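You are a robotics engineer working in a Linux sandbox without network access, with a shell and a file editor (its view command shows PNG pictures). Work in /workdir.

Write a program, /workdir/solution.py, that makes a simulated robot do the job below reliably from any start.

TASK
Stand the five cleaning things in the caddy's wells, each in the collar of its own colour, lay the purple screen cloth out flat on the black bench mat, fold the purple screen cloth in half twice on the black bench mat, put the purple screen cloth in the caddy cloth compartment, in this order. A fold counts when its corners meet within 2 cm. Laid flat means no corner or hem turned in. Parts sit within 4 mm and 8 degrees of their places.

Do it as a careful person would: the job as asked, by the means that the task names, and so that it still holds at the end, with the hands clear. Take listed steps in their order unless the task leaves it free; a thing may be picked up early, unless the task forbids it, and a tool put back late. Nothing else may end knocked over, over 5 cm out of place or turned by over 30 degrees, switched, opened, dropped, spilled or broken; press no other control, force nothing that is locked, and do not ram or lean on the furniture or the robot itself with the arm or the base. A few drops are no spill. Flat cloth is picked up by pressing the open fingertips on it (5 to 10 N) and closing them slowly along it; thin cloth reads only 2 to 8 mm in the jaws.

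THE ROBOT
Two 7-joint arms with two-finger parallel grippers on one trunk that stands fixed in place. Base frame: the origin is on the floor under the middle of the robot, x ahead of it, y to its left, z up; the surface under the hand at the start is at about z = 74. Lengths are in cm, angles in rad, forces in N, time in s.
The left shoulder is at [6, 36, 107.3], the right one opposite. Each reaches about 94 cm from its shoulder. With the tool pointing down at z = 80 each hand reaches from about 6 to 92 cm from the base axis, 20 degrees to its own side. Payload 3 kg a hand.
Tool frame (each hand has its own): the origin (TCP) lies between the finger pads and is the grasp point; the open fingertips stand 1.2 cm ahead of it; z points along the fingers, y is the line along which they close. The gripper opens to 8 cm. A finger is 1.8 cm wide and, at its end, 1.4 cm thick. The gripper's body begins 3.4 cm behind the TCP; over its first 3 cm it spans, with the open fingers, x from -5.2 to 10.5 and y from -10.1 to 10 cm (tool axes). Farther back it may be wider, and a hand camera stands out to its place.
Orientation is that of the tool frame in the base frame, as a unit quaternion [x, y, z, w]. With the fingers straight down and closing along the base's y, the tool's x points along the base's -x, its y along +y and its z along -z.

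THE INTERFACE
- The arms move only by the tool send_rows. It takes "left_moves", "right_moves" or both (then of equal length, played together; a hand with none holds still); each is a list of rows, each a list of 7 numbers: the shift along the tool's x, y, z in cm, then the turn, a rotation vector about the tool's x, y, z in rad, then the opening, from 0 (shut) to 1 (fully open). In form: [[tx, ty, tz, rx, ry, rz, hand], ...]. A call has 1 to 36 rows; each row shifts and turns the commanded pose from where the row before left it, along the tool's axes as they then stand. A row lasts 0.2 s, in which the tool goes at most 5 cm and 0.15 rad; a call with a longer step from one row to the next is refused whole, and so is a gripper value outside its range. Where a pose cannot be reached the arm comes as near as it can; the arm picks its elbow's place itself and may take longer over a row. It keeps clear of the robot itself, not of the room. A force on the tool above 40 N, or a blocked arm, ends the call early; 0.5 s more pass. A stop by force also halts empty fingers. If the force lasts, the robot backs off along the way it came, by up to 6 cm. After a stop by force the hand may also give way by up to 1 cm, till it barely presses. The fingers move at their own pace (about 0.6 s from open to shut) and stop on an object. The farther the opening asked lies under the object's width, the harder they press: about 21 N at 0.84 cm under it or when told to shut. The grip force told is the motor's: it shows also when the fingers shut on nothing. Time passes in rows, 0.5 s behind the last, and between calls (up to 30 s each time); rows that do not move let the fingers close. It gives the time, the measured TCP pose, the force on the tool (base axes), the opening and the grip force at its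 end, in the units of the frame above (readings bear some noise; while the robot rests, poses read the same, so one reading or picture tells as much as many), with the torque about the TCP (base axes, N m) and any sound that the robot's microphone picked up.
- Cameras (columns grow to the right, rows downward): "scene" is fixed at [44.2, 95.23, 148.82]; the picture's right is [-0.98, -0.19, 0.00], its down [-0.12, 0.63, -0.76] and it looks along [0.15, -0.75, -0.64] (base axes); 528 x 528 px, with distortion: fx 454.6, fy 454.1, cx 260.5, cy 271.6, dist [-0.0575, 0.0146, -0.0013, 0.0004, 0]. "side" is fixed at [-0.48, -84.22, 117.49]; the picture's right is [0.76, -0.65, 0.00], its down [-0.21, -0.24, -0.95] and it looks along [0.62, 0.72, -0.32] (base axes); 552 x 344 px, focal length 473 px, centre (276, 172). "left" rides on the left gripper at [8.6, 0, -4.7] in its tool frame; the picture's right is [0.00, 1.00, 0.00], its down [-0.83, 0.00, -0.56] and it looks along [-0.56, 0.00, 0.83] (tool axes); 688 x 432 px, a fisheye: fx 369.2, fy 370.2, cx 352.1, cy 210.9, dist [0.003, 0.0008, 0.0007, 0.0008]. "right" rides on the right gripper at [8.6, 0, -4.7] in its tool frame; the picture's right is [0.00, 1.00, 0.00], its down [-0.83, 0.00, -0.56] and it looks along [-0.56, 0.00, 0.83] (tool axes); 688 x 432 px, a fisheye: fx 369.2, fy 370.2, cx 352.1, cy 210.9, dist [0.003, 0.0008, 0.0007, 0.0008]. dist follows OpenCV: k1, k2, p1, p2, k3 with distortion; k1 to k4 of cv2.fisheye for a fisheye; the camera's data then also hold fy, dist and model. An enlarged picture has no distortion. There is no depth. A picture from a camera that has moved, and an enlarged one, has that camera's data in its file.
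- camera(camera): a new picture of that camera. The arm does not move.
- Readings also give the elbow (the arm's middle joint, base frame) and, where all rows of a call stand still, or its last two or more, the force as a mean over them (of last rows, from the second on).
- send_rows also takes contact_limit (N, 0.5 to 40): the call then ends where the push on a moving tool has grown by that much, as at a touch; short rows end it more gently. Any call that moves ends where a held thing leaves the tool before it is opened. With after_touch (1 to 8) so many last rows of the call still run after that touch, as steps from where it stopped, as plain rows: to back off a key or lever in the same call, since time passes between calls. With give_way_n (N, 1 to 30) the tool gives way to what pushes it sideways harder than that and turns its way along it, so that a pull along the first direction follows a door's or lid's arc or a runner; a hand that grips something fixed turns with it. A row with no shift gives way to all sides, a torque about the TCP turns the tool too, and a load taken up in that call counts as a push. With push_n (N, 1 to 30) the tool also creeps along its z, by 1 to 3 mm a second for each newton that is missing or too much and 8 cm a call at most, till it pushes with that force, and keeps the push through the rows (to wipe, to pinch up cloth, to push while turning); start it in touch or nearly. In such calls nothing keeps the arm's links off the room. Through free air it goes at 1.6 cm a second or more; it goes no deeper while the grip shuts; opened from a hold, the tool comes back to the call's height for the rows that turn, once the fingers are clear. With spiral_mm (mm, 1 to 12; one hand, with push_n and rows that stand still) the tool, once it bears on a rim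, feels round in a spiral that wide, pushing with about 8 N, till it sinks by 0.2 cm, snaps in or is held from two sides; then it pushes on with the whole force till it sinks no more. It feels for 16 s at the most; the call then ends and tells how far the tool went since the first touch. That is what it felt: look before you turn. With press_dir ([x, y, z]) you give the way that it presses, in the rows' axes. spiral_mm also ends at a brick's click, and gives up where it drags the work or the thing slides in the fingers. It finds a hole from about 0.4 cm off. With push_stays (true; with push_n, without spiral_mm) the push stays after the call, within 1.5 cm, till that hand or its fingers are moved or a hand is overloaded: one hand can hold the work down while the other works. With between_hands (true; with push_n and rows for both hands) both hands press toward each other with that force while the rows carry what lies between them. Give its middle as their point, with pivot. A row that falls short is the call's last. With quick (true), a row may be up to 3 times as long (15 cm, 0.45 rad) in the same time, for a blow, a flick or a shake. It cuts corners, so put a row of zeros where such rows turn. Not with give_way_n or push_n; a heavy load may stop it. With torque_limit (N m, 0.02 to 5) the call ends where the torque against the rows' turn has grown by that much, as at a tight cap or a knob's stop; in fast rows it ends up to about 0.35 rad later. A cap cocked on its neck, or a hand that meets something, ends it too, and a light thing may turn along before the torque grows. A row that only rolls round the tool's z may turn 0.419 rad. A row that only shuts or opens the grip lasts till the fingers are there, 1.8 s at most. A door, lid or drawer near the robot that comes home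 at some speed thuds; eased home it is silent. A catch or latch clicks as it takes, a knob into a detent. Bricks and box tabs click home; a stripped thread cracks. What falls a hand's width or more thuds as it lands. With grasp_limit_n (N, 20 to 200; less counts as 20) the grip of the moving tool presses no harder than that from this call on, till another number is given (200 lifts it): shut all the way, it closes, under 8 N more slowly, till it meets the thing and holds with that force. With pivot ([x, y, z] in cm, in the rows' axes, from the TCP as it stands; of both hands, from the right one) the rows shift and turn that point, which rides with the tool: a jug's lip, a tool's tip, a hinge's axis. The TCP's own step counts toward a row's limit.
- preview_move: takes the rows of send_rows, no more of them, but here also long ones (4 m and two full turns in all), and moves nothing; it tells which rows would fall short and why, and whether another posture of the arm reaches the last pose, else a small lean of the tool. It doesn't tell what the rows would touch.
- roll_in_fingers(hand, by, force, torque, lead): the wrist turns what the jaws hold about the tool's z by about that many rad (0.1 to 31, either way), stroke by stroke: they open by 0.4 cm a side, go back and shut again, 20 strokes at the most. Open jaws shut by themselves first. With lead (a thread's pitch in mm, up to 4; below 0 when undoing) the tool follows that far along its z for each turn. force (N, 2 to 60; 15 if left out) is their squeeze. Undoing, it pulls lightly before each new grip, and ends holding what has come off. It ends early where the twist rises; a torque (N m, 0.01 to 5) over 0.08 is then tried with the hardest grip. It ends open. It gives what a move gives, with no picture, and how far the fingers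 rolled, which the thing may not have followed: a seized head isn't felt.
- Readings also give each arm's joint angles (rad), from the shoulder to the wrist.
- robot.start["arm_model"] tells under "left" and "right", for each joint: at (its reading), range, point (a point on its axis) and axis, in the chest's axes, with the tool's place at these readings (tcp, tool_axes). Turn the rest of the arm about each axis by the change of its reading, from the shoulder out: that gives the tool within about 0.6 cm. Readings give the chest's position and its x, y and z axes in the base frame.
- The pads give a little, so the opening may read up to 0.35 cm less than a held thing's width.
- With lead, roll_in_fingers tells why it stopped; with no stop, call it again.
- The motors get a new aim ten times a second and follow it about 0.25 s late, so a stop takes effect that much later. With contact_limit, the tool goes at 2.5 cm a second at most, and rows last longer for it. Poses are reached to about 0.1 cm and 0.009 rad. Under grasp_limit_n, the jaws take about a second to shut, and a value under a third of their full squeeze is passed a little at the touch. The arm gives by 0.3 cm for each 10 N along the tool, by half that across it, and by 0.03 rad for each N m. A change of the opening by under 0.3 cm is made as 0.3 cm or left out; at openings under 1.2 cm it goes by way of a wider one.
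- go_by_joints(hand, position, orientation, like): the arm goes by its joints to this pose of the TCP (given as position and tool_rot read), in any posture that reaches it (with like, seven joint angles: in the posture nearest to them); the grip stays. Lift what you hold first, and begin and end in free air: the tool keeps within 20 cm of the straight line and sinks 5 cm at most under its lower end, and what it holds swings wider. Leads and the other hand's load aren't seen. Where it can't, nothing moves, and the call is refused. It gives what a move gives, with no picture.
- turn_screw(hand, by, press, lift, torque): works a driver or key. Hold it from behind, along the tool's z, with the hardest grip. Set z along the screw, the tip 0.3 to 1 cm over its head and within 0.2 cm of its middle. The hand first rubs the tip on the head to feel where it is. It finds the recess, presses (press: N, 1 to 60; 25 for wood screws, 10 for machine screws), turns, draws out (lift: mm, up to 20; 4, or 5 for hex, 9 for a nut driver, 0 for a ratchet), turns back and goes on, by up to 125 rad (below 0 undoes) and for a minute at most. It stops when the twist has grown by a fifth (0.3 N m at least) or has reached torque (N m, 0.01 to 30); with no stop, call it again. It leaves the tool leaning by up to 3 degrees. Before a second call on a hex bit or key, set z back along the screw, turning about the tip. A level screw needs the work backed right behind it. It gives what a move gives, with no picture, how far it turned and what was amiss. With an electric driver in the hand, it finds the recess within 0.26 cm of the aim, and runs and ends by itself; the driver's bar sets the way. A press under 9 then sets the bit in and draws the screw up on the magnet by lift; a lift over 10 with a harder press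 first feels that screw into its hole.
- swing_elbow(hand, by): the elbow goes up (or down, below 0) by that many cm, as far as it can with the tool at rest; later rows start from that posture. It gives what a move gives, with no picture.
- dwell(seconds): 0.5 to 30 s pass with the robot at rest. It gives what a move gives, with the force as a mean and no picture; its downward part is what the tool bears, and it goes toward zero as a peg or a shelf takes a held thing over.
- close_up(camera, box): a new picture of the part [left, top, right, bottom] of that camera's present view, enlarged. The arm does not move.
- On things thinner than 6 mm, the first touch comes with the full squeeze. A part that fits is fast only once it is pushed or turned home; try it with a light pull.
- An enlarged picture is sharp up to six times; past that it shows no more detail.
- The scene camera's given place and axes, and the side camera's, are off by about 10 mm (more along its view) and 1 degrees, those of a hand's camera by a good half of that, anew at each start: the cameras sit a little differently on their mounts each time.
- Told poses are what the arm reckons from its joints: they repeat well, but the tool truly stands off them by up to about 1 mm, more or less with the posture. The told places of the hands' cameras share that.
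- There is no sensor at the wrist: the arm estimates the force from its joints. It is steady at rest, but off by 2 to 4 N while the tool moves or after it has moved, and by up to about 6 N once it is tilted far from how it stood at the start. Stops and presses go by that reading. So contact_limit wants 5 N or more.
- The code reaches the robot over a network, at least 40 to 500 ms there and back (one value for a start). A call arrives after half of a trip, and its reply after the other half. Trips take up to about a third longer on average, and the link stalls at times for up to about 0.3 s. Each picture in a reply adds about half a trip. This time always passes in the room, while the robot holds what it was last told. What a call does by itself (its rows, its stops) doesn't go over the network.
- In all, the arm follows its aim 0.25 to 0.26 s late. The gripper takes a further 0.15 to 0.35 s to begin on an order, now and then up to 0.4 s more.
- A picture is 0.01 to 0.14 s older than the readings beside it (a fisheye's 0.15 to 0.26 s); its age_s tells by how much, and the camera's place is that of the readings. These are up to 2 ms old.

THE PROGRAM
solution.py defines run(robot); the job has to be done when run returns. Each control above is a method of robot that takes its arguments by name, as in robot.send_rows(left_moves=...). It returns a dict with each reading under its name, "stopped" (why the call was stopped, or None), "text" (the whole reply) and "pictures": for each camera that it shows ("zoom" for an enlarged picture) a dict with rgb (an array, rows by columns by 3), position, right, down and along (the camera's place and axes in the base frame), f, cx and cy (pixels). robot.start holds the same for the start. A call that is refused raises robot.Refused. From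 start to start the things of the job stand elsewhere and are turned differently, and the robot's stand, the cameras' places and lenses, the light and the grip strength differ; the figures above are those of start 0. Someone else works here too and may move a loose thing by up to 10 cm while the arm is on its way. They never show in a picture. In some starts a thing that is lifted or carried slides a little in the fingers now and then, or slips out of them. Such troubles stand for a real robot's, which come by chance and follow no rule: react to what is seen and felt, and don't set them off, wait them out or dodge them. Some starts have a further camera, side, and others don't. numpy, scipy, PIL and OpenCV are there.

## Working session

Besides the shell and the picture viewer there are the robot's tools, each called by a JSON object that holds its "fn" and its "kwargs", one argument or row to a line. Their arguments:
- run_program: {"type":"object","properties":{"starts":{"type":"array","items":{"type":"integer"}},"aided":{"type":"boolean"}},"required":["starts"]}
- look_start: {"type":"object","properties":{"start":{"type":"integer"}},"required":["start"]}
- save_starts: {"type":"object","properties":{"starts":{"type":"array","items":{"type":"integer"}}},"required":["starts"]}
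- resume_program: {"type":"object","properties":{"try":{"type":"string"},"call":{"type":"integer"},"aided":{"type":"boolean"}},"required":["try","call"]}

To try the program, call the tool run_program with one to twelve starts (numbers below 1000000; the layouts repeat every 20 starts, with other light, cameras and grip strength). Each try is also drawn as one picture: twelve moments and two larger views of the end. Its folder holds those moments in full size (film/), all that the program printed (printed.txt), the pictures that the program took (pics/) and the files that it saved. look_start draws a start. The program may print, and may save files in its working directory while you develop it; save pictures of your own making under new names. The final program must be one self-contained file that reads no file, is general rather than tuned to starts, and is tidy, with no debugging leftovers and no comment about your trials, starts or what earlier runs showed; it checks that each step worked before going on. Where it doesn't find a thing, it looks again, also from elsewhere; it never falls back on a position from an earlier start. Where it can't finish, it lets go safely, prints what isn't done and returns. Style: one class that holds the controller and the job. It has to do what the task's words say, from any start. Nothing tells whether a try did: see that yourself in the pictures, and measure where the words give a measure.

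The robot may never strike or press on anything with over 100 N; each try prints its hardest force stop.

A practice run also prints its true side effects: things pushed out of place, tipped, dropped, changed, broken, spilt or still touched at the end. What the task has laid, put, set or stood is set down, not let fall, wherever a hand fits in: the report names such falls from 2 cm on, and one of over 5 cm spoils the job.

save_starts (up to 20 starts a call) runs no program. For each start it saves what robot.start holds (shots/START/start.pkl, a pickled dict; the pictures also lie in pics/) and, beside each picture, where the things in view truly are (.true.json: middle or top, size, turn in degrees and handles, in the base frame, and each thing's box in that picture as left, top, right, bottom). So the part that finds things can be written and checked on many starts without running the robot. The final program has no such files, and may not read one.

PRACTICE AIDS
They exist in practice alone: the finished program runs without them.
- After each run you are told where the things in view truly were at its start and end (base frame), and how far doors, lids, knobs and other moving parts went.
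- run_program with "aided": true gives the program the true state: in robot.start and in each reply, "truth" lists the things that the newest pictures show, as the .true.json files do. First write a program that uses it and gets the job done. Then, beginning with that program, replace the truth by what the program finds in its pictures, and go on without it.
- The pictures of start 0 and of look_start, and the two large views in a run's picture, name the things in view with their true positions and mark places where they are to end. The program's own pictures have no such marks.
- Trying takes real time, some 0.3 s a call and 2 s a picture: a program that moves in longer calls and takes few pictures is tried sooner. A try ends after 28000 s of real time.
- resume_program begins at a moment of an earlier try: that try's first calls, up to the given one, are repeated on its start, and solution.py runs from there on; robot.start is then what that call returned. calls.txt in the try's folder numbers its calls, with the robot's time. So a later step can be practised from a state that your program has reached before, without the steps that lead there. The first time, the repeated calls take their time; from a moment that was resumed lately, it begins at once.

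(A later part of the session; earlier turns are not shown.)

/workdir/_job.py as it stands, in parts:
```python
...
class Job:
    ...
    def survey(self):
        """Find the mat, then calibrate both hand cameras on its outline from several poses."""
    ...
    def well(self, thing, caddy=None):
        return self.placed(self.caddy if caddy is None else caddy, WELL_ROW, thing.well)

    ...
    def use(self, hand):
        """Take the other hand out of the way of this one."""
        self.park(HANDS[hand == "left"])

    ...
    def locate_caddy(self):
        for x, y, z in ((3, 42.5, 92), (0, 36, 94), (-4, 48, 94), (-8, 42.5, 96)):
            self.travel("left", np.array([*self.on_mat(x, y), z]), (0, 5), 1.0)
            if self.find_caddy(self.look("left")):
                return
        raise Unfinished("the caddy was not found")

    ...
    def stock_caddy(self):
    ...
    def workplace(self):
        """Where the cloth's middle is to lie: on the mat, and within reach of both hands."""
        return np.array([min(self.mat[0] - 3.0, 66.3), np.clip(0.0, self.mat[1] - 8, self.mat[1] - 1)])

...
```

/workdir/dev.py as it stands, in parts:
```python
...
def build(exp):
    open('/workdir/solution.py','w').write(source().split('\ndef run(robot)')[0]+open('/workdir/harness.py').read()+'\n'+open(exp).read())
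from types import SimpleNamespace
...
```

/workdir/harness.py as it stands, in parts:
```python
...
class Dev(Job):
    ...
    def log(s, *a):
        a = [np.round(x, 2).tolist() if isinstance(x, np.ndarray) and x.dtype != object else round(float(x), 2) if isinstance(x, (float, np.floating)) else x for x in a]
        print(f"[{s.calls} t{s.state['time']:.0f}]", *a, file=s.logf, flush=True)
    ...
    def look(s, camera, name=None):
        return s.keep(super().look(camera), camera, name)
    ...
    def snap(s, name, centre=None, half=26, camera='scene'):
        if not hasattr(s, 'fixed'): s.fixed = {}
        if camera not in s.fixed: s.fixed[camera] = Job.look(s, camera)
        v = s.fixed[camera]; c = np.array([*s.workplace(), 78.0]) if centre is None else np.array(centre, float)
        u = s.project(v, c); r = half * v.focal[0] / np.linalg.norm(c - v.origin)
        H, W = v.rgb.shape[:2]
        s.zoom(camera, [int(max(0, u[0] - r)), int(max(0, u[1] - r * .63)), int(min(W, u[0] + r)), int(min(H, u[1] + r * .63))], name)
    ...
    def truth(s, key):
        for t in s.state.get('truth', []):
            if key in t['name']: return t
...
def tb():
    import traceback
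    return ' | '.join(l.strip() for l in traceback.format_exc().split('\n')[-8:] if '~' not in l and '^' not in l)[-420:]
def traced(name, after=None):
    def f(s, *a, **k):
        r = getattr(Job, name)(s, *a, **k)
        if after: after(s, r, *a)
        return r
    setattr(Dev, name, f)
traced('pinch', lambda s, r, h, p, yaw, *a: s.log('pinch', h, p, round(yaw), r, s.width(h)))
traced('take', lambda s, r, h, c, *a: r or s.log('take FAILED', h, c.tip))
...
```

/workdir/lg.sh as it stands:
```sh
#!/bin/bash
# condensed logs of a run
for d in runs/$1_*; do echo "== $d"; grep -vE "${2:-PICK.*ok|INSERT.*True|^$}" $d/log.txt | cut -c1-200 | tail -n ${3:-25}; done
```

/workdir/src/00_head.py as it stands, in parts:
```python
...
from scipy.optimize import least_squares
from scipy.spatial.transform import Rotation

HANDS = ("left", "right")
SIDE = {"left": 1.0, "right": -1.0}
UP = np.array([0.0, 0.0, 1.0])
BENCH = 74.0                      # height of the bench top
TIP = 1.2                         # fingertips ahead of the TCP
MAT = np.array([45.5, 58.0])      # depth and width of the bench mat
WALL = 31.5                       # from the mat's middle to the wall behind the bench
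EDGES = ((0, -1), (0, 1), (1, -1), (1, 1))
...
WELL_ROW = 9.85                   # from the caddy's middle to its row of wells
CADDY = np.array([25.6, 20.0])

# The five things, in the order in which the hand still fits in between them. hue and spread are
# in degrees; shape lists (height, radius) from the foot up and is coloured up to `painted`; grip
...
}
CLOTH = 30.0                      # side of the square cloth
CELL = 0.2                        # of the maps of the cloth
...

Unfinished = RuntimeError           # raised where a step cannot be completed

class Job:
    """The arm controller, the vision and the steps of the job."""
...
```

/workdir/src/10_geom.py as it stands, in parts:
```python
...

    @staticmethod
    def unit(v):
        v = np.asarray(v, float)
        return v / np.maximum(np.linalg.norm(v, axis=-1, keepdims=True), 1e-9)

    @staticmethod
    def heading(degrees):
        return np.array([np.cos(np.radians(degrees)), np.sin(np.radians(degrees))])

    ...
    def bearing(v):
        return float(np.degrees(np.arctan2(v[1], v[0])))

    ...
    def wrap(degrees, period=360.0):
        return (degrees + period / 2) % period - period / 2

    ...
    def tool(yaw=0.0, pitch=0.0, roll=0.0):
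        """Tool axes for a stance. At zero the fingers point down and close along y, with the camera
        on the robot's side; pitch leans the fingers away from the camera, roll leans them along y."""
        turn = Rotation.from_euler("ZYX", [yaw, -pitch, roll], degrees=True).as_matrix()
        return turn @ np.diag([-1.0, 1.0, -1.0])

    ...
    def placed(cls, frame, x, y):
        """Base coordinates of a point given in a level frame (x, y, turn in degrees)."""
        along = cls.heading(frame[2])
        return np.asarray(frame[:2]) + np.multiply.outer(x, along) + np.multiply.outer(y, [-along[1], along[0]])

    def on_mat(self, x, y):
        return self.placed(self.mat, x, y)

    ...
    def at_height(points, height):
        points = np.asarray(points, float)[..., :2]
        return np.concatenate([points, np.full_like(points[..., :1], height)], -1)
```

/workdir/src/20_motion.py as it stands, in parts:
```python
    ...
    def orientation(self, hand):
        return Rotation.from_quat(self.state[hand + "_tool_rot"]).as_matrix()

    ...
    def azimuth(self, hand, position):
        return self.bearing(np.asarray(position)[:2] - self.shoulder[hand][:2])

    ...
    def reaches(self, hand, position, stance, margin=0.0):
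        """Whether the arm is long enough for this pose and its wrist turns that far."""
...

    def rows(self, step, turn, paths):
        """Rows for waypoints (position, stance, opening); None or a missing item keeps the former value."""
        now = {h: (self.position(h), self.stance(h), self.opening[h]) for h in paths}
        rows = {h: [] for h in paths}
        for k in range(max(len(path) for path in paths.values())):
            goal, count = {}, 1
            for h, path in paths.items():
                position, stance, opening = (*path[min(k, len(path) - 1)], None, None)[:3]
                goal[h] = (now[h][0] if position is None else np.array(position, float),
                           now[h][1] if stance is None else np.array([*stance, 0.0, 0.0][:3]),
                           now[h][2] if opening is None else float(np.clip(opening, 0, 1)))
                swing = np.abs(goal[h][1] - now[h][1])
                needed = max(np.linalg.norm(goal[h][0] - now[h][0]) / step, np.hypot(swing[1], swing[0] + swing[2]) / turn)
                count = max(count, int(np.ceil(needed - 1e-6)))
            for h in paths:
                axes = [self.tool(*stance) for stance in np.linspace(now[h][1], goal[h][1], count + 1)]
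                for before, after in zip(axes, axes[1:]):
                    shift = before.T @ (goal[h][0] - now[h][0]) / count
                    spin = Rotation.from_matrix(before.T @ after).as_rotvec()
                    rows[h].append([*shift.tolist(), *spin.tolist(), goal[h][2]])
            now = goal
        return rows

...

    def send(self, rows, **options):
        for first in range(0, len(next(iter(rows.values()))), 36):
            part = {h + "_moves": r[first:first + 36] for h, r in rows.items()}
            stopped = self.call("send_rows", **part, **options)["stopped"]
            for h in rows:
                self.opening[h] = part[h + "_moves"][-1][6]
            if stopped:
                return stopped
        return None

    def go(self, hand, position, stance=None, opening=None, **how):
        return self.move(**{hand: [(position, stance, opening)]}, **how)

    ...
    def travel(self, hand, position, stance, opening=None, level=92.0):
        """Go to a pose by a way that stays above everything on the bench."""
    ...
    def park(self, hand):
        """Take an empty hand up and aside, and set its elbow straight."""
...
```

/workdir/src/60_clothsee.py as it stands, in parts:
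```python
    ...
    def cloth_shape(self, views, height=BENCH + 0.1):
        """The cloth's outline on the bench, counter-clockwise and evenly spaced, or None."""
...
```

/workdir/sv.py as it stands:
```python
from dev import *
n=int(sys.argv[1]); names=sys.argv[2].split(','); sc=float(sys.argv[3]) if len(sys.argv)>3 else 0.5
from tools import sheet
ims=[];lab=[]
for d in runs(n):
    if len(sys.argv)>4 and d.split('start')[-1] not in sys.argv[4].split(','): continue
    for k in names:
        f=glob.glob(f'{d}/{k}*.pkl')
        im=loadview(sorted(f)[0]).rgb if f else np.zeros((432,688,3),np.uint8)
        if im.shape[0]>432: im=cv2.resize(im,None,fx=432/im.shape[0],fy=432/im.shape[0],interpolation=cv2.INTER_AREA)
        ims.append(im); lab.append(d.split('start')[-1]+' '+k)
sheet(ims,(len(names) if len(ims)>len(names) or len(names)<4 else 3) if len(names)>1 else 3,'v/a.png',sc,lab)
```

{"fn": "resume_program", "kwargs": {
  "try": "038_start2",
  "call": 123,
  "aided": true
}}

```text
start 2: the program ran to its end; ended at 299 s after 16 calls; force stops 0; side effects: none; picture: runs/039_start2/film.png
truly, at the start (base frame, cm): blue screen spray middle [50.7, -37.6, 79.5], turned -101.0 degrees; red screen brush middle [47.1, 37.7, 78.5], turned -71.0 degrees; green polish jar middle [51.1, 57.5, 76.9], turned -166.0 degrees; yellow swab tube middle [52.6, -44.4, 78.0], turned 46.0 degrees; orange dust blower middle [86.7, -31.6, 79.2], turned -87.0 degrees; purple screen cloth middle [60.8, -35.6, 76.1], its own corners [[55.7, -24.7, 75.7], [60.4, -33.3, 74.1], [66.3, -41.8, 74.1], [66.5, -28.1, 74.2]], 23% lying open; black bench mat top [66.4, 1.0, 74.0], turned -90.0 degrees; caddy cloth compartment top [62.6, 43.5, 74.5], turned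 90.0 degrees; screen care caddy middle [65.2, 43.5, 75.5], turned -90.0 degrees
truly, at the end (base frame, cm): blue screen spray middle [50.7, -37.6, 79.5], turned -101.0 degrees; red screen brush middle [47.1, 37.7, 78.5], turned -71.0 degrees; green polish jar middle [51.1, 57.5, 76.9], turned -166.0 degrees; yellow swab tube middle [52.6, -44.4, 78.0], turned 46.0 degrees; orange dust blower middle [86.7, -31.6, 79.2], turned -87.0 degrees; purple screen cloth middle [62.5, 42.5, 74.8], its own corners [[54.6, 35.0, 74.9], [55.9, 35.3, 74.9], [55.0, 35.4, 74.6], [55.0, 35.3, 74.8]], 25% lying open; black bench mat top [66.4, 1.0, 74.0], turned -90.0 degrees; caddy cloth compartment top [62.6, 43.5, 74.5], turned 90.0 degrees; screen care caddy middle [65.2, 43.5, 75.5], turned -90.0 degrees; caddy leaflet middle [89.6, 54.0, 87.3], turned -90.0 degrees; grey replacement remote middle [53.7, 65.5, 74.9], turned 2.0 degrees; red tape gun middle [61.0, 76.1, 76.9], turned 0.0 degrees
```

```bash
cd /workdir && ./lg.sh 039 'zzz' 30; python3 sv.py 39 b0,b1,b2,b3 0.55
```

```text
== runs/039_start2
[1 t274]    cloth  [[48.4, -1.2, 74.3], [49.8, -0.7, 74.4], [49.0, 0.1, 74.1], [49.0, -0.5, 74.2]] 0.26 76.4
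[1 t274] [56.38, 14.81]
[6 t283] rollgrab 0.38 [56.35, 12.49, 76.36]
[6 t283]    cloth  [[48.5, -1.3, 74.4], [49.9, -0.8, 74.4], [49.0, -0.1, 74.1], [49.0, -0.8, 74.2]] 0.24 77.0
[8 t283] grabbed max corner distance 1.49
[8 t283] -0.11
[10 t288]    cloth  [[54.3, 24.2, 74.4], [55.7, 24.5, 74.4], [54.9, 25.0, 74.1], [54.9, 24.6, 74.3]] 0.21 82.4
[10 t288] wall max corner distance 1.43
[12 t292]    cloth  [[54.6, 35.0, 74.9], [55.9, 35.3, 74.9], [55.0, 35.4, 74.6], [55.0, 35.3, 74.8]] 0.24 77.2
[12 t292] in max corner distance 1.33
[16 t298] b3 area 263 [([54.5, 34.4], 88, 0.8), ([70.9, 34.0], 89, 1.2), ([70.1, 50.3], 102, 1.9), ([54.7, 51.0], 88, 1.4)]
[16 t298]    cloth  [[54.6, 35.0, 74.9], [55.9, 35.3, 74.9], [55.0, 35.4, 74.6], [55.0, 35.3, 74.8]] 0.25 76.8
[16 t298] end max corner distance 1.33
```

View /workdir/v/a.png

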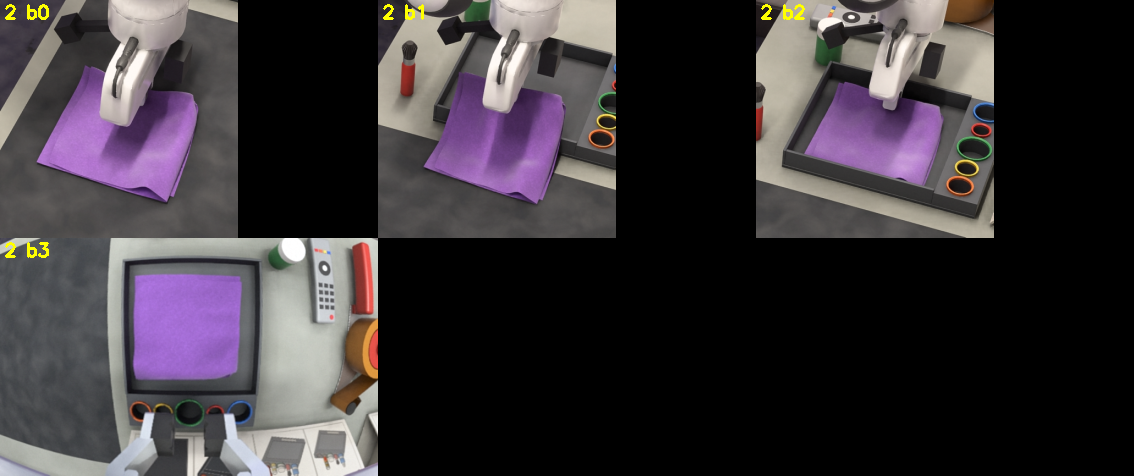

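```bash
cd /workdir
cp -r src src_ctx4; cp harness.py harness_ctx4.py
python3 - <<'E'
import re
def sub(path, old, new, n=1):
    s=open(path).read(); assert s.count(old)>=1, (path, old); open(path,'w').write(s.replace(old,new) if n==0 else s.replace(old,new,n))
sub('src/00_head.py','CLOTH = 30.0                      # side of the square cloth','CLOTH = 31.4                      # side of the square cloth')
sub('src/00_head.py',"WALL = 31.5 ","FRONT = 25.5                      # from the mat's middle to the bench's front edge\nWALL = 31.5 ")
sub('src/00_head.py',"CADDY = np.array([25.6, 20.0])\n","CADDY = np.array([25.6, 20.0])\nCOMPARTMENT = -2.6                # from the caddy's middle to that of its cloth compartment\n")
sub('src/00_head.py',"Unfinished = RuntimeError ","""# Points inside a gripper's body, its camera and its wrist, in the tool's axes.
HAND_BODY = np.array([[x, y, z] for x in (-2, 2) for y in np.linspace(-8.5, 8.5, 6) for z in (-5, -9)]
                     + [[8.6, 0, -5], [6, 0, -9], [-5, 0, -12], [2, 0, -14], [-2, 0, -19], [2, 0, -19]], float)

Unfinished = RuntimeError """)
sub('src/00_head.py',"from scipy.spatial.transform import Rotation\n","from scipy.spatial.distance import cdist\nfrom scipy.spatial.transform import Rotation\n")
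sub('src/10_geom.py','''    @staticmethod
    def unit(v):''','''    @staticmethod
    def check(condition, trouble):
        if not condition:
            raise Unfinished(trouble)

    @staticmethod
    def unit(v):''')
s=open('src/20_motion.py').read()
a=s.index('    def rows(self, step, turn, paths):'); b=s.index('    def send(self, rows')
s=s[:a]+'''    def track(self, step, turn, paths):
        """Each hand's (position, stance, opening) row by row along waypoints of that form, from where it is.
        None, or an item left out, keeps the former value."""
        tracks = {h: [(self.position(h), self.stance(h), self.opening[h])] for h in HANDS}
        for k in range(max(len(path) for path in paths.values())):
            now, goal, count = {h: tracks[h][-1] for h in HANDS}, {}, 1
            for h in HANDS:
                path = paths.get(h, [(None,)])
                position, stance, opening = (*path[min(k, len(path) - 1)], None, None)[:3]
                goal[h] = (now[h][0] if position is None else np.array(position, float),
                           now[h][1] if stance is None else np.array([*stance, 0.0, 0.0][:3]),
                           now[h][2] if opening is None else float(np.clip(opening, 0, 1)))
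                swing = np.abs(goal[h][1] - now[h][1])
                needed = max(np.linalg.norm(goal[h][0] - now[h][0]) / step, np.hypot(swing[1], swing[0] + swing[2]) / turn)
                count = max(count, int(np.ceil(needed - 1e-6)))
            for h in HANDS:
                positions, stances = (np.linspace(now[h][i], goal[h][i], count + 1)[1:] for i in (0, 1))
                tracks[h] += [(position, stance, goal[h][2]) for position, stance in zip(positions, stances)]
        return tracks

    def move(self, step=4.0, turn=8.0, rest=0, options=None, **paths):
        """Lead one or both hands through waypoints; returns why the arm stopped early, or None."""
        tracks = self.track(step, turn, paths)
        axes = {h: [self.tool(*pose[1]) for pose in tracks[h]] for h in HANDS}
        bodies = [[pose[0] + HAND_BODY @ frame.T for pose, frame in zip(tracks[h], axes[h])] for h in HANDS]
        gaps = [cdist(left, right).min() for left, right in zip(*bodies)]
        self.check(min(gaps) > min(6.0, gaps[0] - 0.3), "the hands would have met")
        rows = {h: [[*((end[0] - start[0]) @ before).tolist(), *Rotation.from_matrix(before.T @ after).as_rotvec().tolist(), end[2]]
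                    for start, end, before, after in zip(tracks[h], tracks[h][1:], axes[h], axes[h][1:])] for h in paths}
        return self.send({h: r + [[0.0] * 6 + r[-1][6:]] * rest for h, r in rows.items()}, **(options or {}))

'''+s[b:]
open('src/20_motion.py','w').write(s)
E
cat >> src/60_clothsee.py <<'E'

    def rectangle(self, shape):
        """The least rectangle round an outline: its corners [near, far][left, right], its size, how much of
        it is filled and how far the outline stays from each corner."""
        box = cv2.boxPoints(cv2.minAreaRect(shape.points.astype(np.float32))).astype(float)
        ends = box[np.argsort(box @ self.heading(self.mat[2]))].reshape(2, 2, 2)
        corners = np.array([end[np.argsort(-end[:, 1])] for end in ends])
        depth, width = corners[1, 0] - corners[0, 0], corners[0, 0] - corners[0, 1]
        size = np.linalg.norm([depth, width], axis=1)
        return SimpleNamespace(corners=corners, size=size, inward=self.unit(depth), leftward=self.unit(width),
                               middle=box.mean(0), filled=shape.area / size.prod(), shape=shape,
                               gaps=cdist(corners.reshape(4, 2), shape.points).min(1).reshape(2, 2))

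    def side(self, box, way):
        """The middle of that side of a rectangle's cloth which faces a way."""
        offsets = box.shape.points - box.middle
        return box.middle + way * np.median((offsets @ way)[(np.abs(offsets @ [-way[1], way[0]]) < 3.5) & (offsets @ way > 0)])

    def layers(self, box):
        """1, 2 or 4 where a rectangle is the cloth laid flat, or neatly folded once or twice; else 0."""
        for count, size, under, over, filled, gap in ((1, (CLOTH, CLOTH), 0.8, 2.0, 0.94, 1.3),
                                                      (2, (CLOTH / 2, CLOTH), 0.8, 1.4, 0.94, 1.3),
                                                      (4, (CLOTH / 2, CLOTH / 2), 1.0, 1.5, 0.92, 2.2)):
            excess = box.size - size
            if -under < excess.min() and excess.max() < over and box.filled > filled and box.gaps.max() < gap:
                return count
        return 0

    def trailing(self, shape, direction):
        """The well formed corner that lies farthest in a direction."""
        extreme = np.max(shape.points @ direction)
        corners = [c for c in shape.corners if c.tip @ direction > extreme - 6 and c.angle < 125]
        self.check(corners, "no corner of the cloth lay free")
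        return max(corners, key=lambda c: c.tip @ direction - 2 * c.flaw)

    def hem_ends(self, shape):
        """Two clean corners with a whole hem between them, the left one first, or None."""
        pairs = [(a, b) for a in shape.corners for b in shape.corners
                 if a.tip[1] > b.tip[1] and max(a.flaw, b.flaw) < 2.0 and abs(np.linalg.norm(a.tip - b.tip) - CLOTH) < 1.5
                 and np.max(a.edges @ self.unit(b.tip - a.tip)) > 0.95 and np.max(b.edges @ self.unit(a.tip - b.tip)) > 0.95]
        return min(pairs, key=lambda pair: pair[0].flaw + pair[1].flaw + abs(pair[0].tip[0] - pair[1].tip[0]) / 15, default=None)
E
cat > src/70_cloth.py <<'E'

    # ------------------------------------------------------------------ handling the cloth

    def spot(self, depth, across=0.0, height=BENCH):
        """A point at a depth from the bench's front edge, across from the lane that both hands reach well."""
        return self.at_height(self.on_mat(depth - FRONT, np.clip(-self.mat[1], -8.0, 6.0) + across), height)

    def pose_at(self, hand, position, yaw):
        """A position with the stance at this yaw that leans least and still reaches it."""
        away = self.heading(self.azimuth(hand, position) - yaw)
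        stances = [(yaw, lean * away[0], lean * away[1]) for lean in (0, 4, 8, 12, 16, 20)]
        return np.array(position, float), next((s for s in stances if self.reaches(hand, position, s, 0.7)), stances[0])

    def overlook(self, hand, point, height=40.0):
        """The cloth's outline, seen from nearly straight above a point, or None."""
        for pitch in (-25, -15, -5, 5, 15):
            sight = self.heading(pitch + 27)
            eye = self.at_height(point, BENCH) + height * np.array([-sight[1], 0, sight[0]])
            position = eye - self.tool(0, pitch) @ [8.6, 0, -4.7]
            if self.reaches(hand, position, (0, pitch), 1.0):
                break
        self.travel(hand, position, (0, pitch), 0.2)
        return self.cloth_shape([self.look(hand)])

    def find_cloth(self, height=46.0):
        """The cloth's outline, looked for first where it was left and then all over the bench."""
        for place in (self.cloth_place, self.spot(21), self.on_mat(-3, -41), self.on_mat(-3, 35)):
            shape = None
            for _ in range(0 if place is None else 3):
                hand = "left" if place[1] > self.spot(21, 6)[1] else "right"
                self.use(hand)
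                shape = self.overlook(hand, place, height)
                if not shape or shape.sure.mean() > 0.99:
                    break
                place, height = shape.middle, 46.0
            if shape:
                self.cloth_place = shape.middle
                return shape
        raise Unfinished("the cloth was not found")

    def has_cloth(self, *hands):
        return all(0.07 < self.width(hand) < 1.5 and self.opening[hand] == 0 for hand in hands)

    def apart(self):
        return float(np.linalg.norm(self.position("left") - self.position("right")))

    def hover(self, poses, gap):
        """Bring one or both hands over their poses; two of them turn before they come near each other."""
        if len(poses) == 2:
            self.move(**{h: [(self.at_height(p, 92.0) + [0, SIDE[h] * max(17 - abs(p[1] - self.spot(0)[1]), 0), 0], s, gap / 8)]
                         for h, (p, s) in poses.items()})
        self.move(**{h: [(self.at_height(p, 89.0), s, gap / 8)] for h, (p, s) in poses.items()})

    def touch(self, poses, gap, force):
        """Set the fingertips of one or both hands, gap apart, down on the cloth."""
        self.move(step=2.0, **{h: [(self.at_height(p, BENCH + 4.8), s, gap / 8)] for h, (p, s) in poses.items()})
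        self.move(step=0.8, options={"contact_limit": 8}, **{h: [(self.at_height(p, BENCH + TIP + 0.65),)] for h, (p, _) in poses.items()})
        self.send({h: [[0.0] * 6 + [gap / 8]] * 2 for h in poses}, push_n=force)

    def gather(self, hands, gap, end, force, toward=(0.0, 0.0)):
        """Close the pressed fingertips slowly from gap to end; the finger on the side `toward` stays in place."""
        for _ in range(3):
            gaps = np.r_[gap, np.arange(gap - 0.4, max(end, 1.3), -0.4), [g for g in (0.9, 0.45) if end < g < gap], end, end]
            ways = {h: self.at_height(toward, 0.0) @ self.orientation(h) / 2 for h in hands}
            rows = {h: [[*(ways[h] * shut).tolist(), 0.0, 0.0, 0.0, g / 8] for g, shut in zip(gaps, -np.diff(np.r_[gap, gaps]))]
                    for h in hands}
            if not self.send(rows, push_n=force):
                return
            gap = max(end, *(self.width(h) for h in hands))

    def pinch(self, poses, gap, force=7, toward=(0.0, 0.0)):
        """Pinch up the cloth with one or both hands; returns whether they hold it."""
        self.touch(poses, gap, force)
        self.gather(poses, gap, 0.0, force, toward)
        self.move(step=0.6, rest=1, **{h: [(self.position(h) + 1.2 * UP, None, 0.0)] for h in poses})
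        if self.has_cloth(*poses):
            return True
        self.release(*poses)
        return False

    def lift_off(self, *hands):
        self.move(step=2.0, **{h: [(self.at_height(self.position(h), max(89.0, self.position(h)[2])),)] for h in hands})

    def release(self, *hands, gap=4.0):
        """Open the fingers where they are and lift them off."""
        self.move(rest=3, **{h: [(None, None, gap / 8)] for h in hands})
        self.lift_off(*hands)

    def take(self, hand, corner, hem, along=1.3, across=3.2, gap=4.0):
        """Pinch the cloth at a corner, a little along one of its hems, closing along the other."""
        for attempt in range(3):
            yaw = self.azimuth(hand, corner.tip) - SIDE[hand] * 45
            yaw += self.wrap(self.bearing(corner.edges[hem]) - yaw)
            if not -185 < SIDE[hand] * (yaw - self.azimuth(hand, corner.tip)) < 95:
                yaw -= 180 * np.sign(yaw)
            self.travel(hand, *self.pose_at(hand, self.at_height(corner.tip, 89.0), yaw), 0.2)
            shape = self.cloth_shape([self.look(hand)])
            close = [c for c in (shape.corners if shape else []) if np.linalg.norm(c.tip - corner.tip) < 2.5]
            self.check(close, "the cloth's corner was not where it had been seen")
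            corner = min(close, key=lambda c: c.flaw)
            yaw += self.wrap(self.bearing(corner.edges[hem]) - yaw, 180)
            point = corner.tip + (along + 0.3 * attempt) * corner.edges[hem] + (across + 0.5 * attempt) * corner.edges[1 - hem]
            if self.pinch({hand: self.pose_at(hand, self.at_height(point, BENCH + 2), yaw)}, gap + 0.8 * attempt):
                return
        raise Unfinished("the cloth's corner could not be pinched")

    def tow(self, step=2.5, **paths):
        """Lead the held cloth along a path for each hand."""
        self.check(not self.move(step=step, rest=1, **paths) and self.has_cloth(*paths), "the cloth was lost on the way")

    def lead(self, hand, points, yaw, step=2.5):
        """Lead the cloth with one hand through points given as (depth, across, height)."""
        self.tow(step, **{hand: [self.pose_at(hand, self.spot(*point), yaw) for point in points]})

    def lead_both(self, points, apart, yaws=(-90, 90), step=2.5):
        """The same with both hands side by side; the points are for the middle between them."""
        self.tow(step, **{hand: [self.pose_at(hand, self.spot(depth, across + SIDE[hand] * apart / 2, height), yaw)
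                                 for depth, across, height in points] for hand, yaw in zip(HANDS, yaws)})

    def stretch(self, most):
        """Draw the hands apart until the cloth between them is taut; returns how far apart to keep them."""
        self.go("left", self.position("left") + [0, max(most - self.apart(), 0.1), 0], step=0.25, options={"contact_limit": 5})
        return self.apart() - 0.6

    def let_down(self):
        """Lower whatever cloth the hands still hold onto the mat, let go, and take the hands away."""
        hands = [hand for hand in HANDS if self.has_cloth(hand)]
        if hands:
            middle = np.mean([self.position(hand) for hand in hands], axis=0)
            if middle[2] > 80 or middle[0] < self.spot(3)[0]:
                goal = self.spot(18, 0, 78.5)
                shifts = [self.at_height(goal, max(middle[2], 86.0)) - middle, goal - middle]
                self.move(step=2.5, **{hand: [(self.position(hand) + shift,) for shift in shifts] for hand in hands})
                self.cloth_place = goal[:2]
            self.release(*hands)
        self.part()

    def part(self):
        """Lift both hands and take them to their own sides."""
        self.lift_off(*HANDS)
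        if self.apart() < 34:
            self.move(**{h: [(self.position(h) + [0, SIDE[h] * 14, 3],)] for h in HANDS})

    # ------------------------------------------------------------------ laying the cloth out

    def toss(self, shape):
        """Take the cloth up and trail it out on the mat, so that a corner lies free at its right end."""
        hand = "left" if shape.middle[1] > self.spot(21, 12)[1] else "right"
        self.use(hand)
        corner = min(shape.corners, key=lambda c: c.flaw, default=None)
        if corner and corner.flaw < 1.6 and shape.area > 300:
            self.take(hand, corner, 0)
        else:
            pose = self.pose_at(hand, self.at_height(shape.middle, BENCH + 3.5), 0)
            self.travel(hand, self.at_height(pose[0], 90.0), pose[1], 0.75)
            self.go(hand, pose[0], step=1.0, options={"contact_limit": 6})
            self.move(rest=3, **{hand: [(None, None, 0.0)]})
            self.check(self.has_cloth(hand) or self.pinch({hand: pose}, 5.0), "the cloth could not be taken up")
        self.cloth_place = self.spot(19, -6)[:2]
        rise = self.at_height((self.position(hand)[:2] + shape.middle) / 2, 104.0)
        self.tow(3.0, **{hand: [self.pose_at(hand, rise, self.stance(hand)[0])]})
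        self.tow(4.0, **{hand: [self.pose_at(hand, p, 0) for p in (self.at_height(rise, 119.0), self.spot(19, -24, 119.0))]})
        self.lead(hand, [(19, -24, 112.0), (19, 6, 81.0), (19, 12, 78.0)], 0)
        self.release(hand)

    def free_corner(self, hand, point, way):
        shape = self.overlook(hand, point)
        self.check(shape, "the cloth was not where it had been laid")
        return self.trailing(shape, self.heading(way))

    def open_out(self):
        """From a trailed-out cloth, work up to holding it by two neighbouring corners. Trailed by one corner it
        shows the opposite one, and trailed by those two it shows a third."""
        self.use("right")
        self.take("right", self.free_corner("right", self.spot(21, -12), -90), 0)
        self.lead("right", [(19, self.position("right")[1] - self.spot(19)[1] + 12, 100.0), (17, 6, 121.0), (17, 6, 114.0),
                            (17, -26, 81.0), (17, -33, 77.5)], 45)
        corner = self.free_corner("left", self.spot(17, -2), 90)
        self.check(np.linalg.norm(corner.tip - self.position("right")[:2]) > 33.5, "the cloth was not held by a corner")
        self.take("left", corner, 1, 1.5, 6.0)
        yaws = (self.stance("left")[0] + self.wrap(-45 - self.stance("left")[0], 180), 45)
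        self.lead_both([(30, -3, 103.0)], self.apart() - 3, yaws, 3.0)
        self.lead_both([(30, -3, 97.0), (13, -3, 80.0), (10, -3, 78.0)], self.stretch(40.0), yaws)
        self.release("left")
        corner = self.free_corner("left", self.spot(23), -15)
        self.check(20 < np.linalg.norm(corner.tip - self.position("right")[:2]) < 31, "no neighbouring corner lay free")
        self.take("left", corner, 1)

    def take_hem(self, ends):
        """Take two neighbouring corners, one in each hand."""
        self.use("right")
        for hand, corner, other in (("right", ends[1], ends[0]), ("left", ends[0], ends[1])):
            self.take(hand, corner, int(np.argmax(corner.edges @ (other.tip - corner.tip))))

    def lay(self):
        """Lay the cloth down toward the robot, so that the hem that was held unfolds over the bench's edge."""
        self.cloth_place = self.spot(19)[:2]
        self.lead_both([(24, 0, 98.0), (20, 0, 110.0)], min(self.apart(), 26) - 2, step=3.0)
        self.lead_both([(30, 0, 110.0), (30, 0, 105.0), (26, 0, 100.0), (6, 0, 81.0), (-3, 0, 77.5)], self.stretch(28.5), step=2.0)
        self.release(*HANDS)

    def draw_back(self):
        """Press on the far hem and slide the cloth back over the edge onto the mat, which smooths it."""
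        self.use("right")
        shape = self.overlook("right", self.spot(15), 42.0)
        self.check(shape and shape.area > 450, "the cloth did not lie open")
        points = ndimage.gaussian_filter1d(shape.points, 2, axis=0, mode="wrap")
        poses = {}
        for hand in HANDS:
            corner = points[np.argmax(points @ [1.0, SIDE[hand]])]
            poses[hand] = self.pose_at(hand, self.at_height(corner - [1.8, SIDE[hand] * 2.8], BENCH + 2), -SIDE[hand] * 60)
        self.check(poses["left"][0][1] - poses["right"][0][1] > 17, "the cloth did not lie open")
        self.hover(poses, 0.0)
        self.touch(poses, 0.0, 5)
        goals = {h: self.pose_at(h, [self.spot(35.0)[0], *self.position(h)[1:]], -SIDE[h] * 60) for h in HANDS}
        self.move(step=0.7, rest=1, options={"push_n": 5}, **{h: [goal] for h, goal in goals.items()})
        self.part()
        self.cloth_place = self.spot(21)[:2]
E
cat > src/80_fold.py <<'E'

    # ------------------------------------------------------------------ folding and stowing the cloth

    def pair(self, middle, line, apart, lean=0.0, splay=(0.0, 0.0)):
        """Poses of two hands that hold a fold whose line runs from the right hand to the left one. Both lean
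        their fingers by lean to the left of that line, and by splay toward each other."""
        return {h: (middle + SIDE[h] * apart / 2 * self.at_height(self.heading(line), 0.0),
                    (line - 90 - SIDE[h] * 90, pitch, -SIDE[h] * lean)) for h, pitch in zip(HANDS, splay)}

    def tow_pair(self, pairs):
        self.tow(1.5, **{h: [pair[h] for pair in pairs] for h in HANDS})

    def fold_once(self, box):
        """Lift the flat cloth by the line across its middle and draw it, doubled, over the bench's edge onto the mat."""
        line = self.bearing(box.leftward)
        poses = {h: (self.side(box, SIDE[h] * box.leftward) - SIDE[h] * 2.0 * box.leftward, (line - 90 - SIDE[h] * 90, 0, 0))
                 for h in HANDS}
        self.hover(poses, 4.5)
        self.check(self.pinch(poses, 4.5), "the cloth's sides could not be pinched")
        apart, middle = self.apart(), (self.position("left") + self.position("right")) / 2
        way = ((-3, 93.0, 0), (-3, 83.0, 0), (5, 77.5, 0), (9, 76.3, 22), (22, 76.0, 22))
        self.tow_pair([self.pair(self.at_height(middle, 93.0), line, apart)]
                      + [self.pair(self.spot(depth, 0, height), self.mat[2] + 90, apart, lean) for depth, height, lean in way])
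        self.release(*HANDS)
        self.cloth_place = self.spot(15)[:2]

    def bare_lower_hem(self, box):
        """Ruck up the upper layer behind the open hem: a pinch holds only the layer that it stands on."""
        poses = {"right": (self.side(box, -box.inward) + 4.1 * box.inward, (self.bearing(box.leftward), 0, 0))}
        self.use("right")
        self.hover(poses, 4.5)
        self.touch(poses, 4.5, 5)
        self.gather(poses, 4.5, 1.7, 5, box.inward)
        self.lift_off("right")

    def landing(self, apart):
        """A way for the hanging packet onto the mat, as nearly in line with the compartment as the arms reach."""
        way = ((-27, 92.5, 0), (-27, 90.0, 0), (-23, 87.5, 0), (-16, 85.0, 0), (-6, 77.5, 0), (-3, 76.6, -15), (0, 76.6, -15))
        last = self.on_mat(0, 19)[1] - self.spot(0)[1]
        for depth in np.arange(21.5, 11.0, -1.0):
            for end in np.arange(last, last - 14, -2.0):
                pairs = [self.pair(self.spot(depth, end + across, height), self.mat[2], apart, lean, (3, 20) if height > 80 else (8, 14))
                         for across, height, lean in way]
                if all(self.reaches(h, *pair[h], 0.5) for pair in pairs for h in HANDS):
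                    return pairs
        raise Unfinished("the arms do not reach a place for the second fold")

    def fold_again(self, box):
        """Lift the folded strip by the line across its middle and lay it down sideways, its roll toward the caddy."""
        self.bare_lower_hem(box)
        line = self.bearing(box.inward)
        poses = {"left": (self.side(box, box.inward) - 1.3 * box.inward, (line - 180, 10, 0)),
                 "right": (self.side(box, -box.inward) + 0.9 * box.inward, (line, 18, 0))}
        self.hover(poses, 4.5)
        self.check(self.pinch(poses, 4.5), "the folded cloth could not be pinched")
        apart, middle = self.apart(), (self.position("left") + self.position("right")) / 2
        pairs = self.landing(apart)
        self.tow_pair([self.pair(self.at_height(middle, 92.5), line, apart, 0, (8, 16)), *pairs])
        self.cloth_place = (self.position("left") + self.position("right"))[:2] / 2 - [0, 6]
        self.release(*HANDS)
        self.part()

    def in_compartment(self, across, height):
        return self.at_height(self.placed(self.caddy, COMPARTMENT, across), height)

    def stow(self):
        """Grip the packet by its roll and trail it over the caddy's wall into the compartment."""
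        self.use("left")
        self.locate_caddy()
        shape = self.overlook("left", self.cloth_place, 30.0)
        self.check(shape and self.layers(box := self.rectangle(shape)) == 4, "the packet no longer lay as it was left")
        poses = {"left": (self.side(box, box.leftward) + 0.1 * box.leftward, (self.bearing(box.inward), 0, 0))}
        self.hover(poses, 5.0)
        self.check(self.pinch(poses, 5.0, 5, -box.leftward), "the packet could not be gripped")
        start, stance = self.position("left"), (self.caddy[2], 0, 0)
        approach = self.in_compartment(-11, 81.7)
        self.tow(1.2, left=[(self.at_height(start[:2] + box.leftward, 79.0),),
                            (self.at_height([approach[0], (start[1] + approach[1]) / 2], 81.0), stance), (approach,),
                            (self.in_compartment(-8, 82.0),), (self.in_compartment(2, 79.0),),
                            (self.in_compartment(6.4, 76.8), (self.caddy[2], 0, -15))])
        self.release("left", gap=2.4)
        self.cloth_place = self.in_compartment(0, BENCH)[:2]

    def is_stowed(self, box):
        local = self.placed([0, 0, -self.caddy[2]], *(box.shape.points - self.in_compartment(0, BENCH)[:2]).T)
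        return self.layers(box) == 4 and np.abs(local).max() < 10.2

    def on_the_mat(self, box):
        local = self.placed([0, 0, -self.mat[2]], *(box.shape.points - self.mat[:2]).T)
        return np.all(np.abs(local) < MAT / 2 + 0.3)

    def do_cloth(self):
        """Look at the cloth and do the step that follows from how it lies, until it is stowed."""
        reached, relaid = 0, 0
        for _ in range(24):
            try:
                box = self.rectangle(self.find_cloth(46.0 if reached == 0 else 34.0))
                layers = self.layers(box) if self.on_the_mat(box) else 0
                if reached == 4 and self.is_stowed(box):
                    return
                if layers == 1:
                    reached = 1
                    self.fold_once(box)
                elif layers == 2 and reached >= 1:
                    reached = 2
                    self.fold_again(box)
                elif layers == 4 and reached >= 2:
                    reached = 4
                    self.stow()
                else:
                    reached, ends = 0, self.hem_ends(box.shape) if box.shape.area > 650 and relaid < 2 else None
                    relaid = relaid + 1 if ends else 0
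                    if ends:
                        self.take_hem(ends)
                    else:
                        self.toss(box.shape)
                        self.open_out()
                    self.lay()
                    self.draw_back()
            except Unfinished as trouble:
                print(f"once more: {trouble}")
                self.let_down()
        raise Unfinished("the cloth could not be folded and stowed")
E
python3 - <<'E'
s=open('/workdir/harness_ctx4.py').read()
a=s.index("traced('pinch'")
s=s[:a].replace("c = np.array([*s.workplace(), 78.0])","c = s.spot(21, 0, 78.0)")
s+='''
def corner_error(s, tip):
    t = s.truth('purple')
    return t and round(float(np.linalg.norm(np.array(t['own_corners'])[:, :2] - tip, axis=1).min()), 1)
def brief(s):
    t = s.truth('purple')
    if not t: return ''
    c = np.array(t['own_corners']); d = np.linalg.norm(c[:, None] - c, axis=2)
    return f"open {t.get('lies_open')} top {t.get('top_z')} d {np.round(np.sort(d[np.triu_indices(4, 1)]), 1).tolist()} z {c[:, 2].max()}"
traced('pinch', lambda s, r, poses, *a: r or s.log('pinch FAILED', list(poses), [s.width(h) for h in poses]))
traced('trailing', lambda s, r, sh, d: s.log('  trailing', np.round(r.tip, 1).tolist(), round(r.angle), round(float(r.flaw), 1), 'dist', round(float(np.linalg.norm(r.tip - s.position('right')[:2])), 1), 'err', corner_error(s, r.tip)))
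traced('stretch', lambda s, r, *a: s.log('  stretch', r))
def _box(s, r, sh):
    s.log('BOX', s.layers(r), 'at', np.round(r.middle, 1), 'size', np.round(r.size, 1), 'fill', r.filled, 'gaps', np.round(r.gaps.ravel(), 1), '|', brief(s))
traced('rectangle', _box)
for _n in ('toss', 'open_out', 'take_hem', 'lay', 'draw_back', 'fold_once', 'fold_again', 'stow', 'stock_caddy'):
    traced(_n, lambda s, r, *a, _n=_n: s.log(_n.upper(), 'done'))
def _check(s, condition, trouble):
    if not condition: s.log('TROUBLE', trouble)
    Job.check(condition, trouble)
Dev.check = _check
def print(*a, **k):
    import builtins
    if 'file' in k: builtins.print(*a, **k)
def runno():
    import os
    return int(os.path.basename(os.getcwd())[:3])
def startno():
    import os
    return int(os.getcwd().split('start')[-1].split('_')[0])
'''
open('/workdir/harness.py','w').write(s)
E
cat > exp1.py <<'E'
def run(robot):
    j = Dev(robot)
    try:
        j.survey(); j.stock_caddy(); j.cloth_place = j.heap[:, :2].mean(0) if len(j.heap) else None
        j.do_cloth(); j.log('DONE')
        for h in HANDS: j.park(h)
    except Exception as e:
        j.log(tb())
    j.log('END')
E
python3 dev.py exp1.py; python3 -c "import solution"
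```

```text
(no output)
```

{"fn": "run_program", "kwargs": {
  "starts": [9,1,3,7],
  "aided": true
}}

```text
start 9: the program ran to its end; ended at 2882 s after 1294 calls; force stops 6, the hardest at 57 N; side effects: sc polish on the floor; picture: runs/040_start9/film.png
truly, at the start (base frame, cm): blue screen spray middle [36.8, -44.6, 79.5], turned 125.0 degrees; red screen brush middle [36.2, 27.3, 78.5], turned -118.0 degrees; green polish jar middle [36.5, 42.0, 76.9], turned 132.0 degrees; yellow swab tube middle [37.6, -55.0, 78.0], turned 137.0 degrees; orange dust blower middle [70.1, -44.0, 79.2], turned 25.0 degrees; purple screen cloth middle [54.7, -46.4, 76.6], its own corners [[47.6, -37.8, 75.5], [53.1, -46.2, 74.1], [62.5, -48.9, 74.2], [48.9, -40.2, 77.5]], 16% lying open; black bench mat top [56.4, -9.0, 74.0], turned -90.0 degrees; caddy cloth compartment top [52.6, 33.5, 74.5], turned 90.0 degrees
truly, at the end (base frame, cm): blue screen spray middle [65.1, 40.8, 80.0], turned 30.0 degrees; red screen brush middle [65.1, 37.1, 79.0], turned 167.0 degrees; green polish jar middle [33.6, 21.1, 1.9], turned 33.0 degrees; yellow swab tube middle [65.1, 29.1, 78.5], turned 96.0 degrees; orange dust blower middle [65.1, 25.6, 79.7], turned 26.0 degrees; purple screen cloth middle [47.5, -19.0, 75.4], its own corners [[40.7, -11.2, 74.1], [51.0, -8.9, 75.0], [54.2, -22.3, 74.1], [51.0, -24.4, 74.1]], 31% lying open; black bench mat top [56.4, -9.0, 74.0], turned -90.0 degrees; caddy cloth compartment top [52.6, 33.5, 74.5], turned 90.0 degrees; grey replacement remote middle [43.7, 55.5, 74.9], turned 2.0 degrees; screen care caddy middle [55.2, 33.5, 75.5], turned -90.0 degrees; red tape gun middle [51.1, 66.0, 76.9],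 turned 0.0 degrees; caddy leaflet middle [79.7, 38.1, 87.3], turned -91.0 degrees
truly, parts that move: brown carton right bottom flap turns from 90 (shut) to 0 (open) degrees: -0 at the start, -0 to -0 on the way, -0 at the end; brown carton right wall turns from 90 (shut) to 0 (open) degrees: 2 at the start, 2 to 2 on the way, 2 at the end; brown carton back bottom flap turns from 90 (shut) to 0 (open) degrees: 0 at the start, 0 to 0 on the way, 0 at the end; brown carton back wall turns from 90 (shut) to 0 (open) degrees: 178 at the start, 178 to 178 on the way, 178 at the end

start 1: the program ran to its end; ended at 2271 s after 1071 calls; force stops 0; side effects: none; picture: runs/040_start1/film.png
truly, at the start (base frame, cm): blue screen spray middle [52.9, -37.1, 79.5], turned 47.0 degrees; red screen brush middle [52.3, 38.4, 78.5], turned -95.0 degrees; green polish jar middle [54.9, 53.0, 76.9], turned -134.0 degrees; yellow swab tube middle [50.2, -42.6, 78.0], turned 51.0 degrees; orange dust blower middle [78.0, -52.9, 79.2], turned 18.0 degrees; purple screen cloth middle [65.9, -50.5, 76.0], its own corners [[61.2, -40.0, 76.0], [65.8, -48.4, 74.1], [73.6, -52.0, 74.1], [67.4, -43.0, 74.5]], 21% lying open; black bench mat top [71.5, -4.0, 74.0], turned -90.0 degrees; caddy cloth compartment top [67.6, 38.5, 74.5], turned 90.0 degrees; screen care caddy middle [70.2, 38.5, 75.5], turned -90.0 degrees
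truly, at the end (base frame, cm): blue screen spray middle [80.1, 45.9, 80.0], turned 49.0 degrees; red screen brush middle [80.1, 42.1, 79.0], turned -95.0 degrees; green polish jar middle [80.3, 38.3, 77.4], turned -134.0 degrees; yellow swab tube middle [80.1, 34.3, 78.5], turned -8.0 degrees; orange dust blower middle [80.2, 30.7, 79.7], turned 19.0 degrees; purple screen cloth middle [61.4, 4.7, 74.2], its own corners [[44.1, -5.0, 70.2], [67.7, -10.1, 74.1], [81.8, 14.7, 74.2], [51.7, 21.8, 74.1]], 90% lying open; black bench mat top [71.5, -4.0, 74.0], turned -90.0 degrees; caddy cloth compartment top [67.6, 38.5, 74.5], turned 90.0 degrees; screen care caddy middle [70.2, 38.5, 75.5], turned -90.0 degrees; grey replacement remote middle [58.7, 60.5, 74.9], turned 2.0 degrees
truly, parts that move: brown carton right bottom flap turns from 90 (shut) to 0 (open) degrees: -0 at the start, -0 to -0 on the way, -0 at the end; brown carton right wall turns from 90 (shut) to 0 (open) degrees: 2 at the start, 2 to 2 on the way, 2 at the end; brown carton back bottom flap turns from 90 (shut) to 0 (open) degrees: 0 at the start, 0 to 0 on the way, 0 at the end; brown carton back wall turns from 90 (shut) to 0 (open) degrees: 178 at the start, 178 to 178 on the way, 178 at the end; brown carton back top flap turns from 90 (shut) to 0 (open) degrees: 0 at the start, 0 to 0 on the way, 0 at the end

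start 3: the program ran to its end; ended at 2735 s after 1038 calls; force stops 0; side effects: none; picture: runs/040_start3/film.png
truly, at the start (base frame, cm): blue screen spray middle [52.3, -22.3, 79.5], turned 48.0 degrees; red screen brush middle [54.4, 56.0, 78.5], turned -82.0 degrees; green polish jar middle [53.0, 45.2, 76.9], turned -123.0 degrees; yellow swab tube middle [55.7, -29.6, 78.0], turned 136.0 degrees; orange dust blower middle [80.6, -28.7, 79.2], turned 29.0 degrees; purple screen cloth middle [70.9, -33.5, 75.9], its own corners [[67.1, -23.6, 76.6], [70.9, -31.4, 74.1], [77.2, -35.2, 74.1], [69.5, -25.7, 77.5]], 21% lying open; black bench mat top [71.4, 11.0, 74.0], turned -90.0 degrees; caddy cloth compartment top [67.6, 53.5, 74.5], turned 90.0 degrees; screen care caddy middle [70.2, 53.5, 75.5], turned -90.0 degrees
truly, at the end (base frame, cm): blue screen spray middle [80.1, 60.9, 80.0], turned 48.0 degrees; red screen brush middle [80.3, 57.0, 79.0], turned -82.0 degrees; green polish jar middle [80.3, 53.2, 77.4], turned -155.0 degrees; yellow swab tube middle [80.1, 49.1, 78.5], turned 61.0 degrees; orange dust blower middle [80.2, 45.6, 79.7], turned 28.0 degrees; purple screen cloth middle [63.4, -18.5, 75.0], its own corners [[63.1, -30.1, 74.1], [67.1, -8.2, 74.0], [63.2, -0.2, 74.9], [53.4, -25.5, 74.1]], 39% lying open; black bench mat top [71.4, 11.0, 74.0], turned -90.0 degrees; caddy cloth compartment top [67.6, 53.5, 74.5], turned 90.0 degrees; green signal board middle [63.2, -64.0, 76.3], turned 0.0 degrees; slim speaker middle [78.2, -68.5, 75.2], turned -87.0 degrees; brown supply board middle [63.2, -73.0, 76.8], turned 0.0 degrees

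start 7: the program ran to its end; ended at 803 s after 342 calls; force stops 0; side effects: none; picture: runs/040_start7/film.png
truly, at the start (base frame, cm): blue screen spray middle [49.1, -35.5, 79.5], turned 11.0 degrees; red screen brush middle [47.2, 45.0, 78.5], turned -73.0 degrees; green polish jar middle [45.9, 50.3, 76.9], turned 178.0 degrees; yellow swab tube middle [73.3, -47.1, 78.0], turned -119.0 degrees; orange dust blower middle [85.0, -34.5, 79.2], turned -141.0 degrees; purple screen cloth middle [60.2, -44.7, 76.0], its own corners [[55.2, -34.9, 76.9], [61.2, -42.7, 74.1], [67.1, -46.8, 74.1], [60.3, -38.4, 76.3]], 19% lying open; black bench mat top [66.4, 1.0, 74.0], turned -90.0 degrees; caddy cloth compartment top [62.6, 43.5, 74.5], turned 90.0 degrees; screen care caddy middle [65.2, 43.5, 75.5], turned -90.0 degrees
truly, at the end (base frame, cm): blue screen spray middle [75.1, 50.9, 80.0], turned 11.0 degrees; red screen brush middle [75.2, 47.2, 79.0], turned -73.0 degrees; green polish jar middle [75.2, 43.3, 77.4], turned -122.0 degrees; yellow swab tube middle [75.2, 39.3, 78.5], turned -119.0 degrees; orange dust blower middle [75.1, 35.7, 79.7], turned -141.0 degrees; purple screen cloth middle [62.3, 42.9, 74.8], its own corners [[55.2, 35.4, 74.7], [54.8, 35.5, 74.7], [54.9, 35.8, 74.8], [55.3, 35.5, 74.6]], 26% lying open; black bench mat top [66.4, 1.0, 74.0], turned -90.0 degrees; caddy cloth compartment top [62.6, 43.5, 74.5], turned 90.0 degrees; screen care caddy middle [65.2, 43.5, 75.5], turned -90.0 degrees; grey replacement remote middle [53.7, 65.5, 74.9], turned 2.0 degrees
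truly, parts that move: brown carton right bottom flap turns from 90 (shut) to 0 (open) degrees: -0 at the start, -0 to -0 on the way, -0 at the end
```

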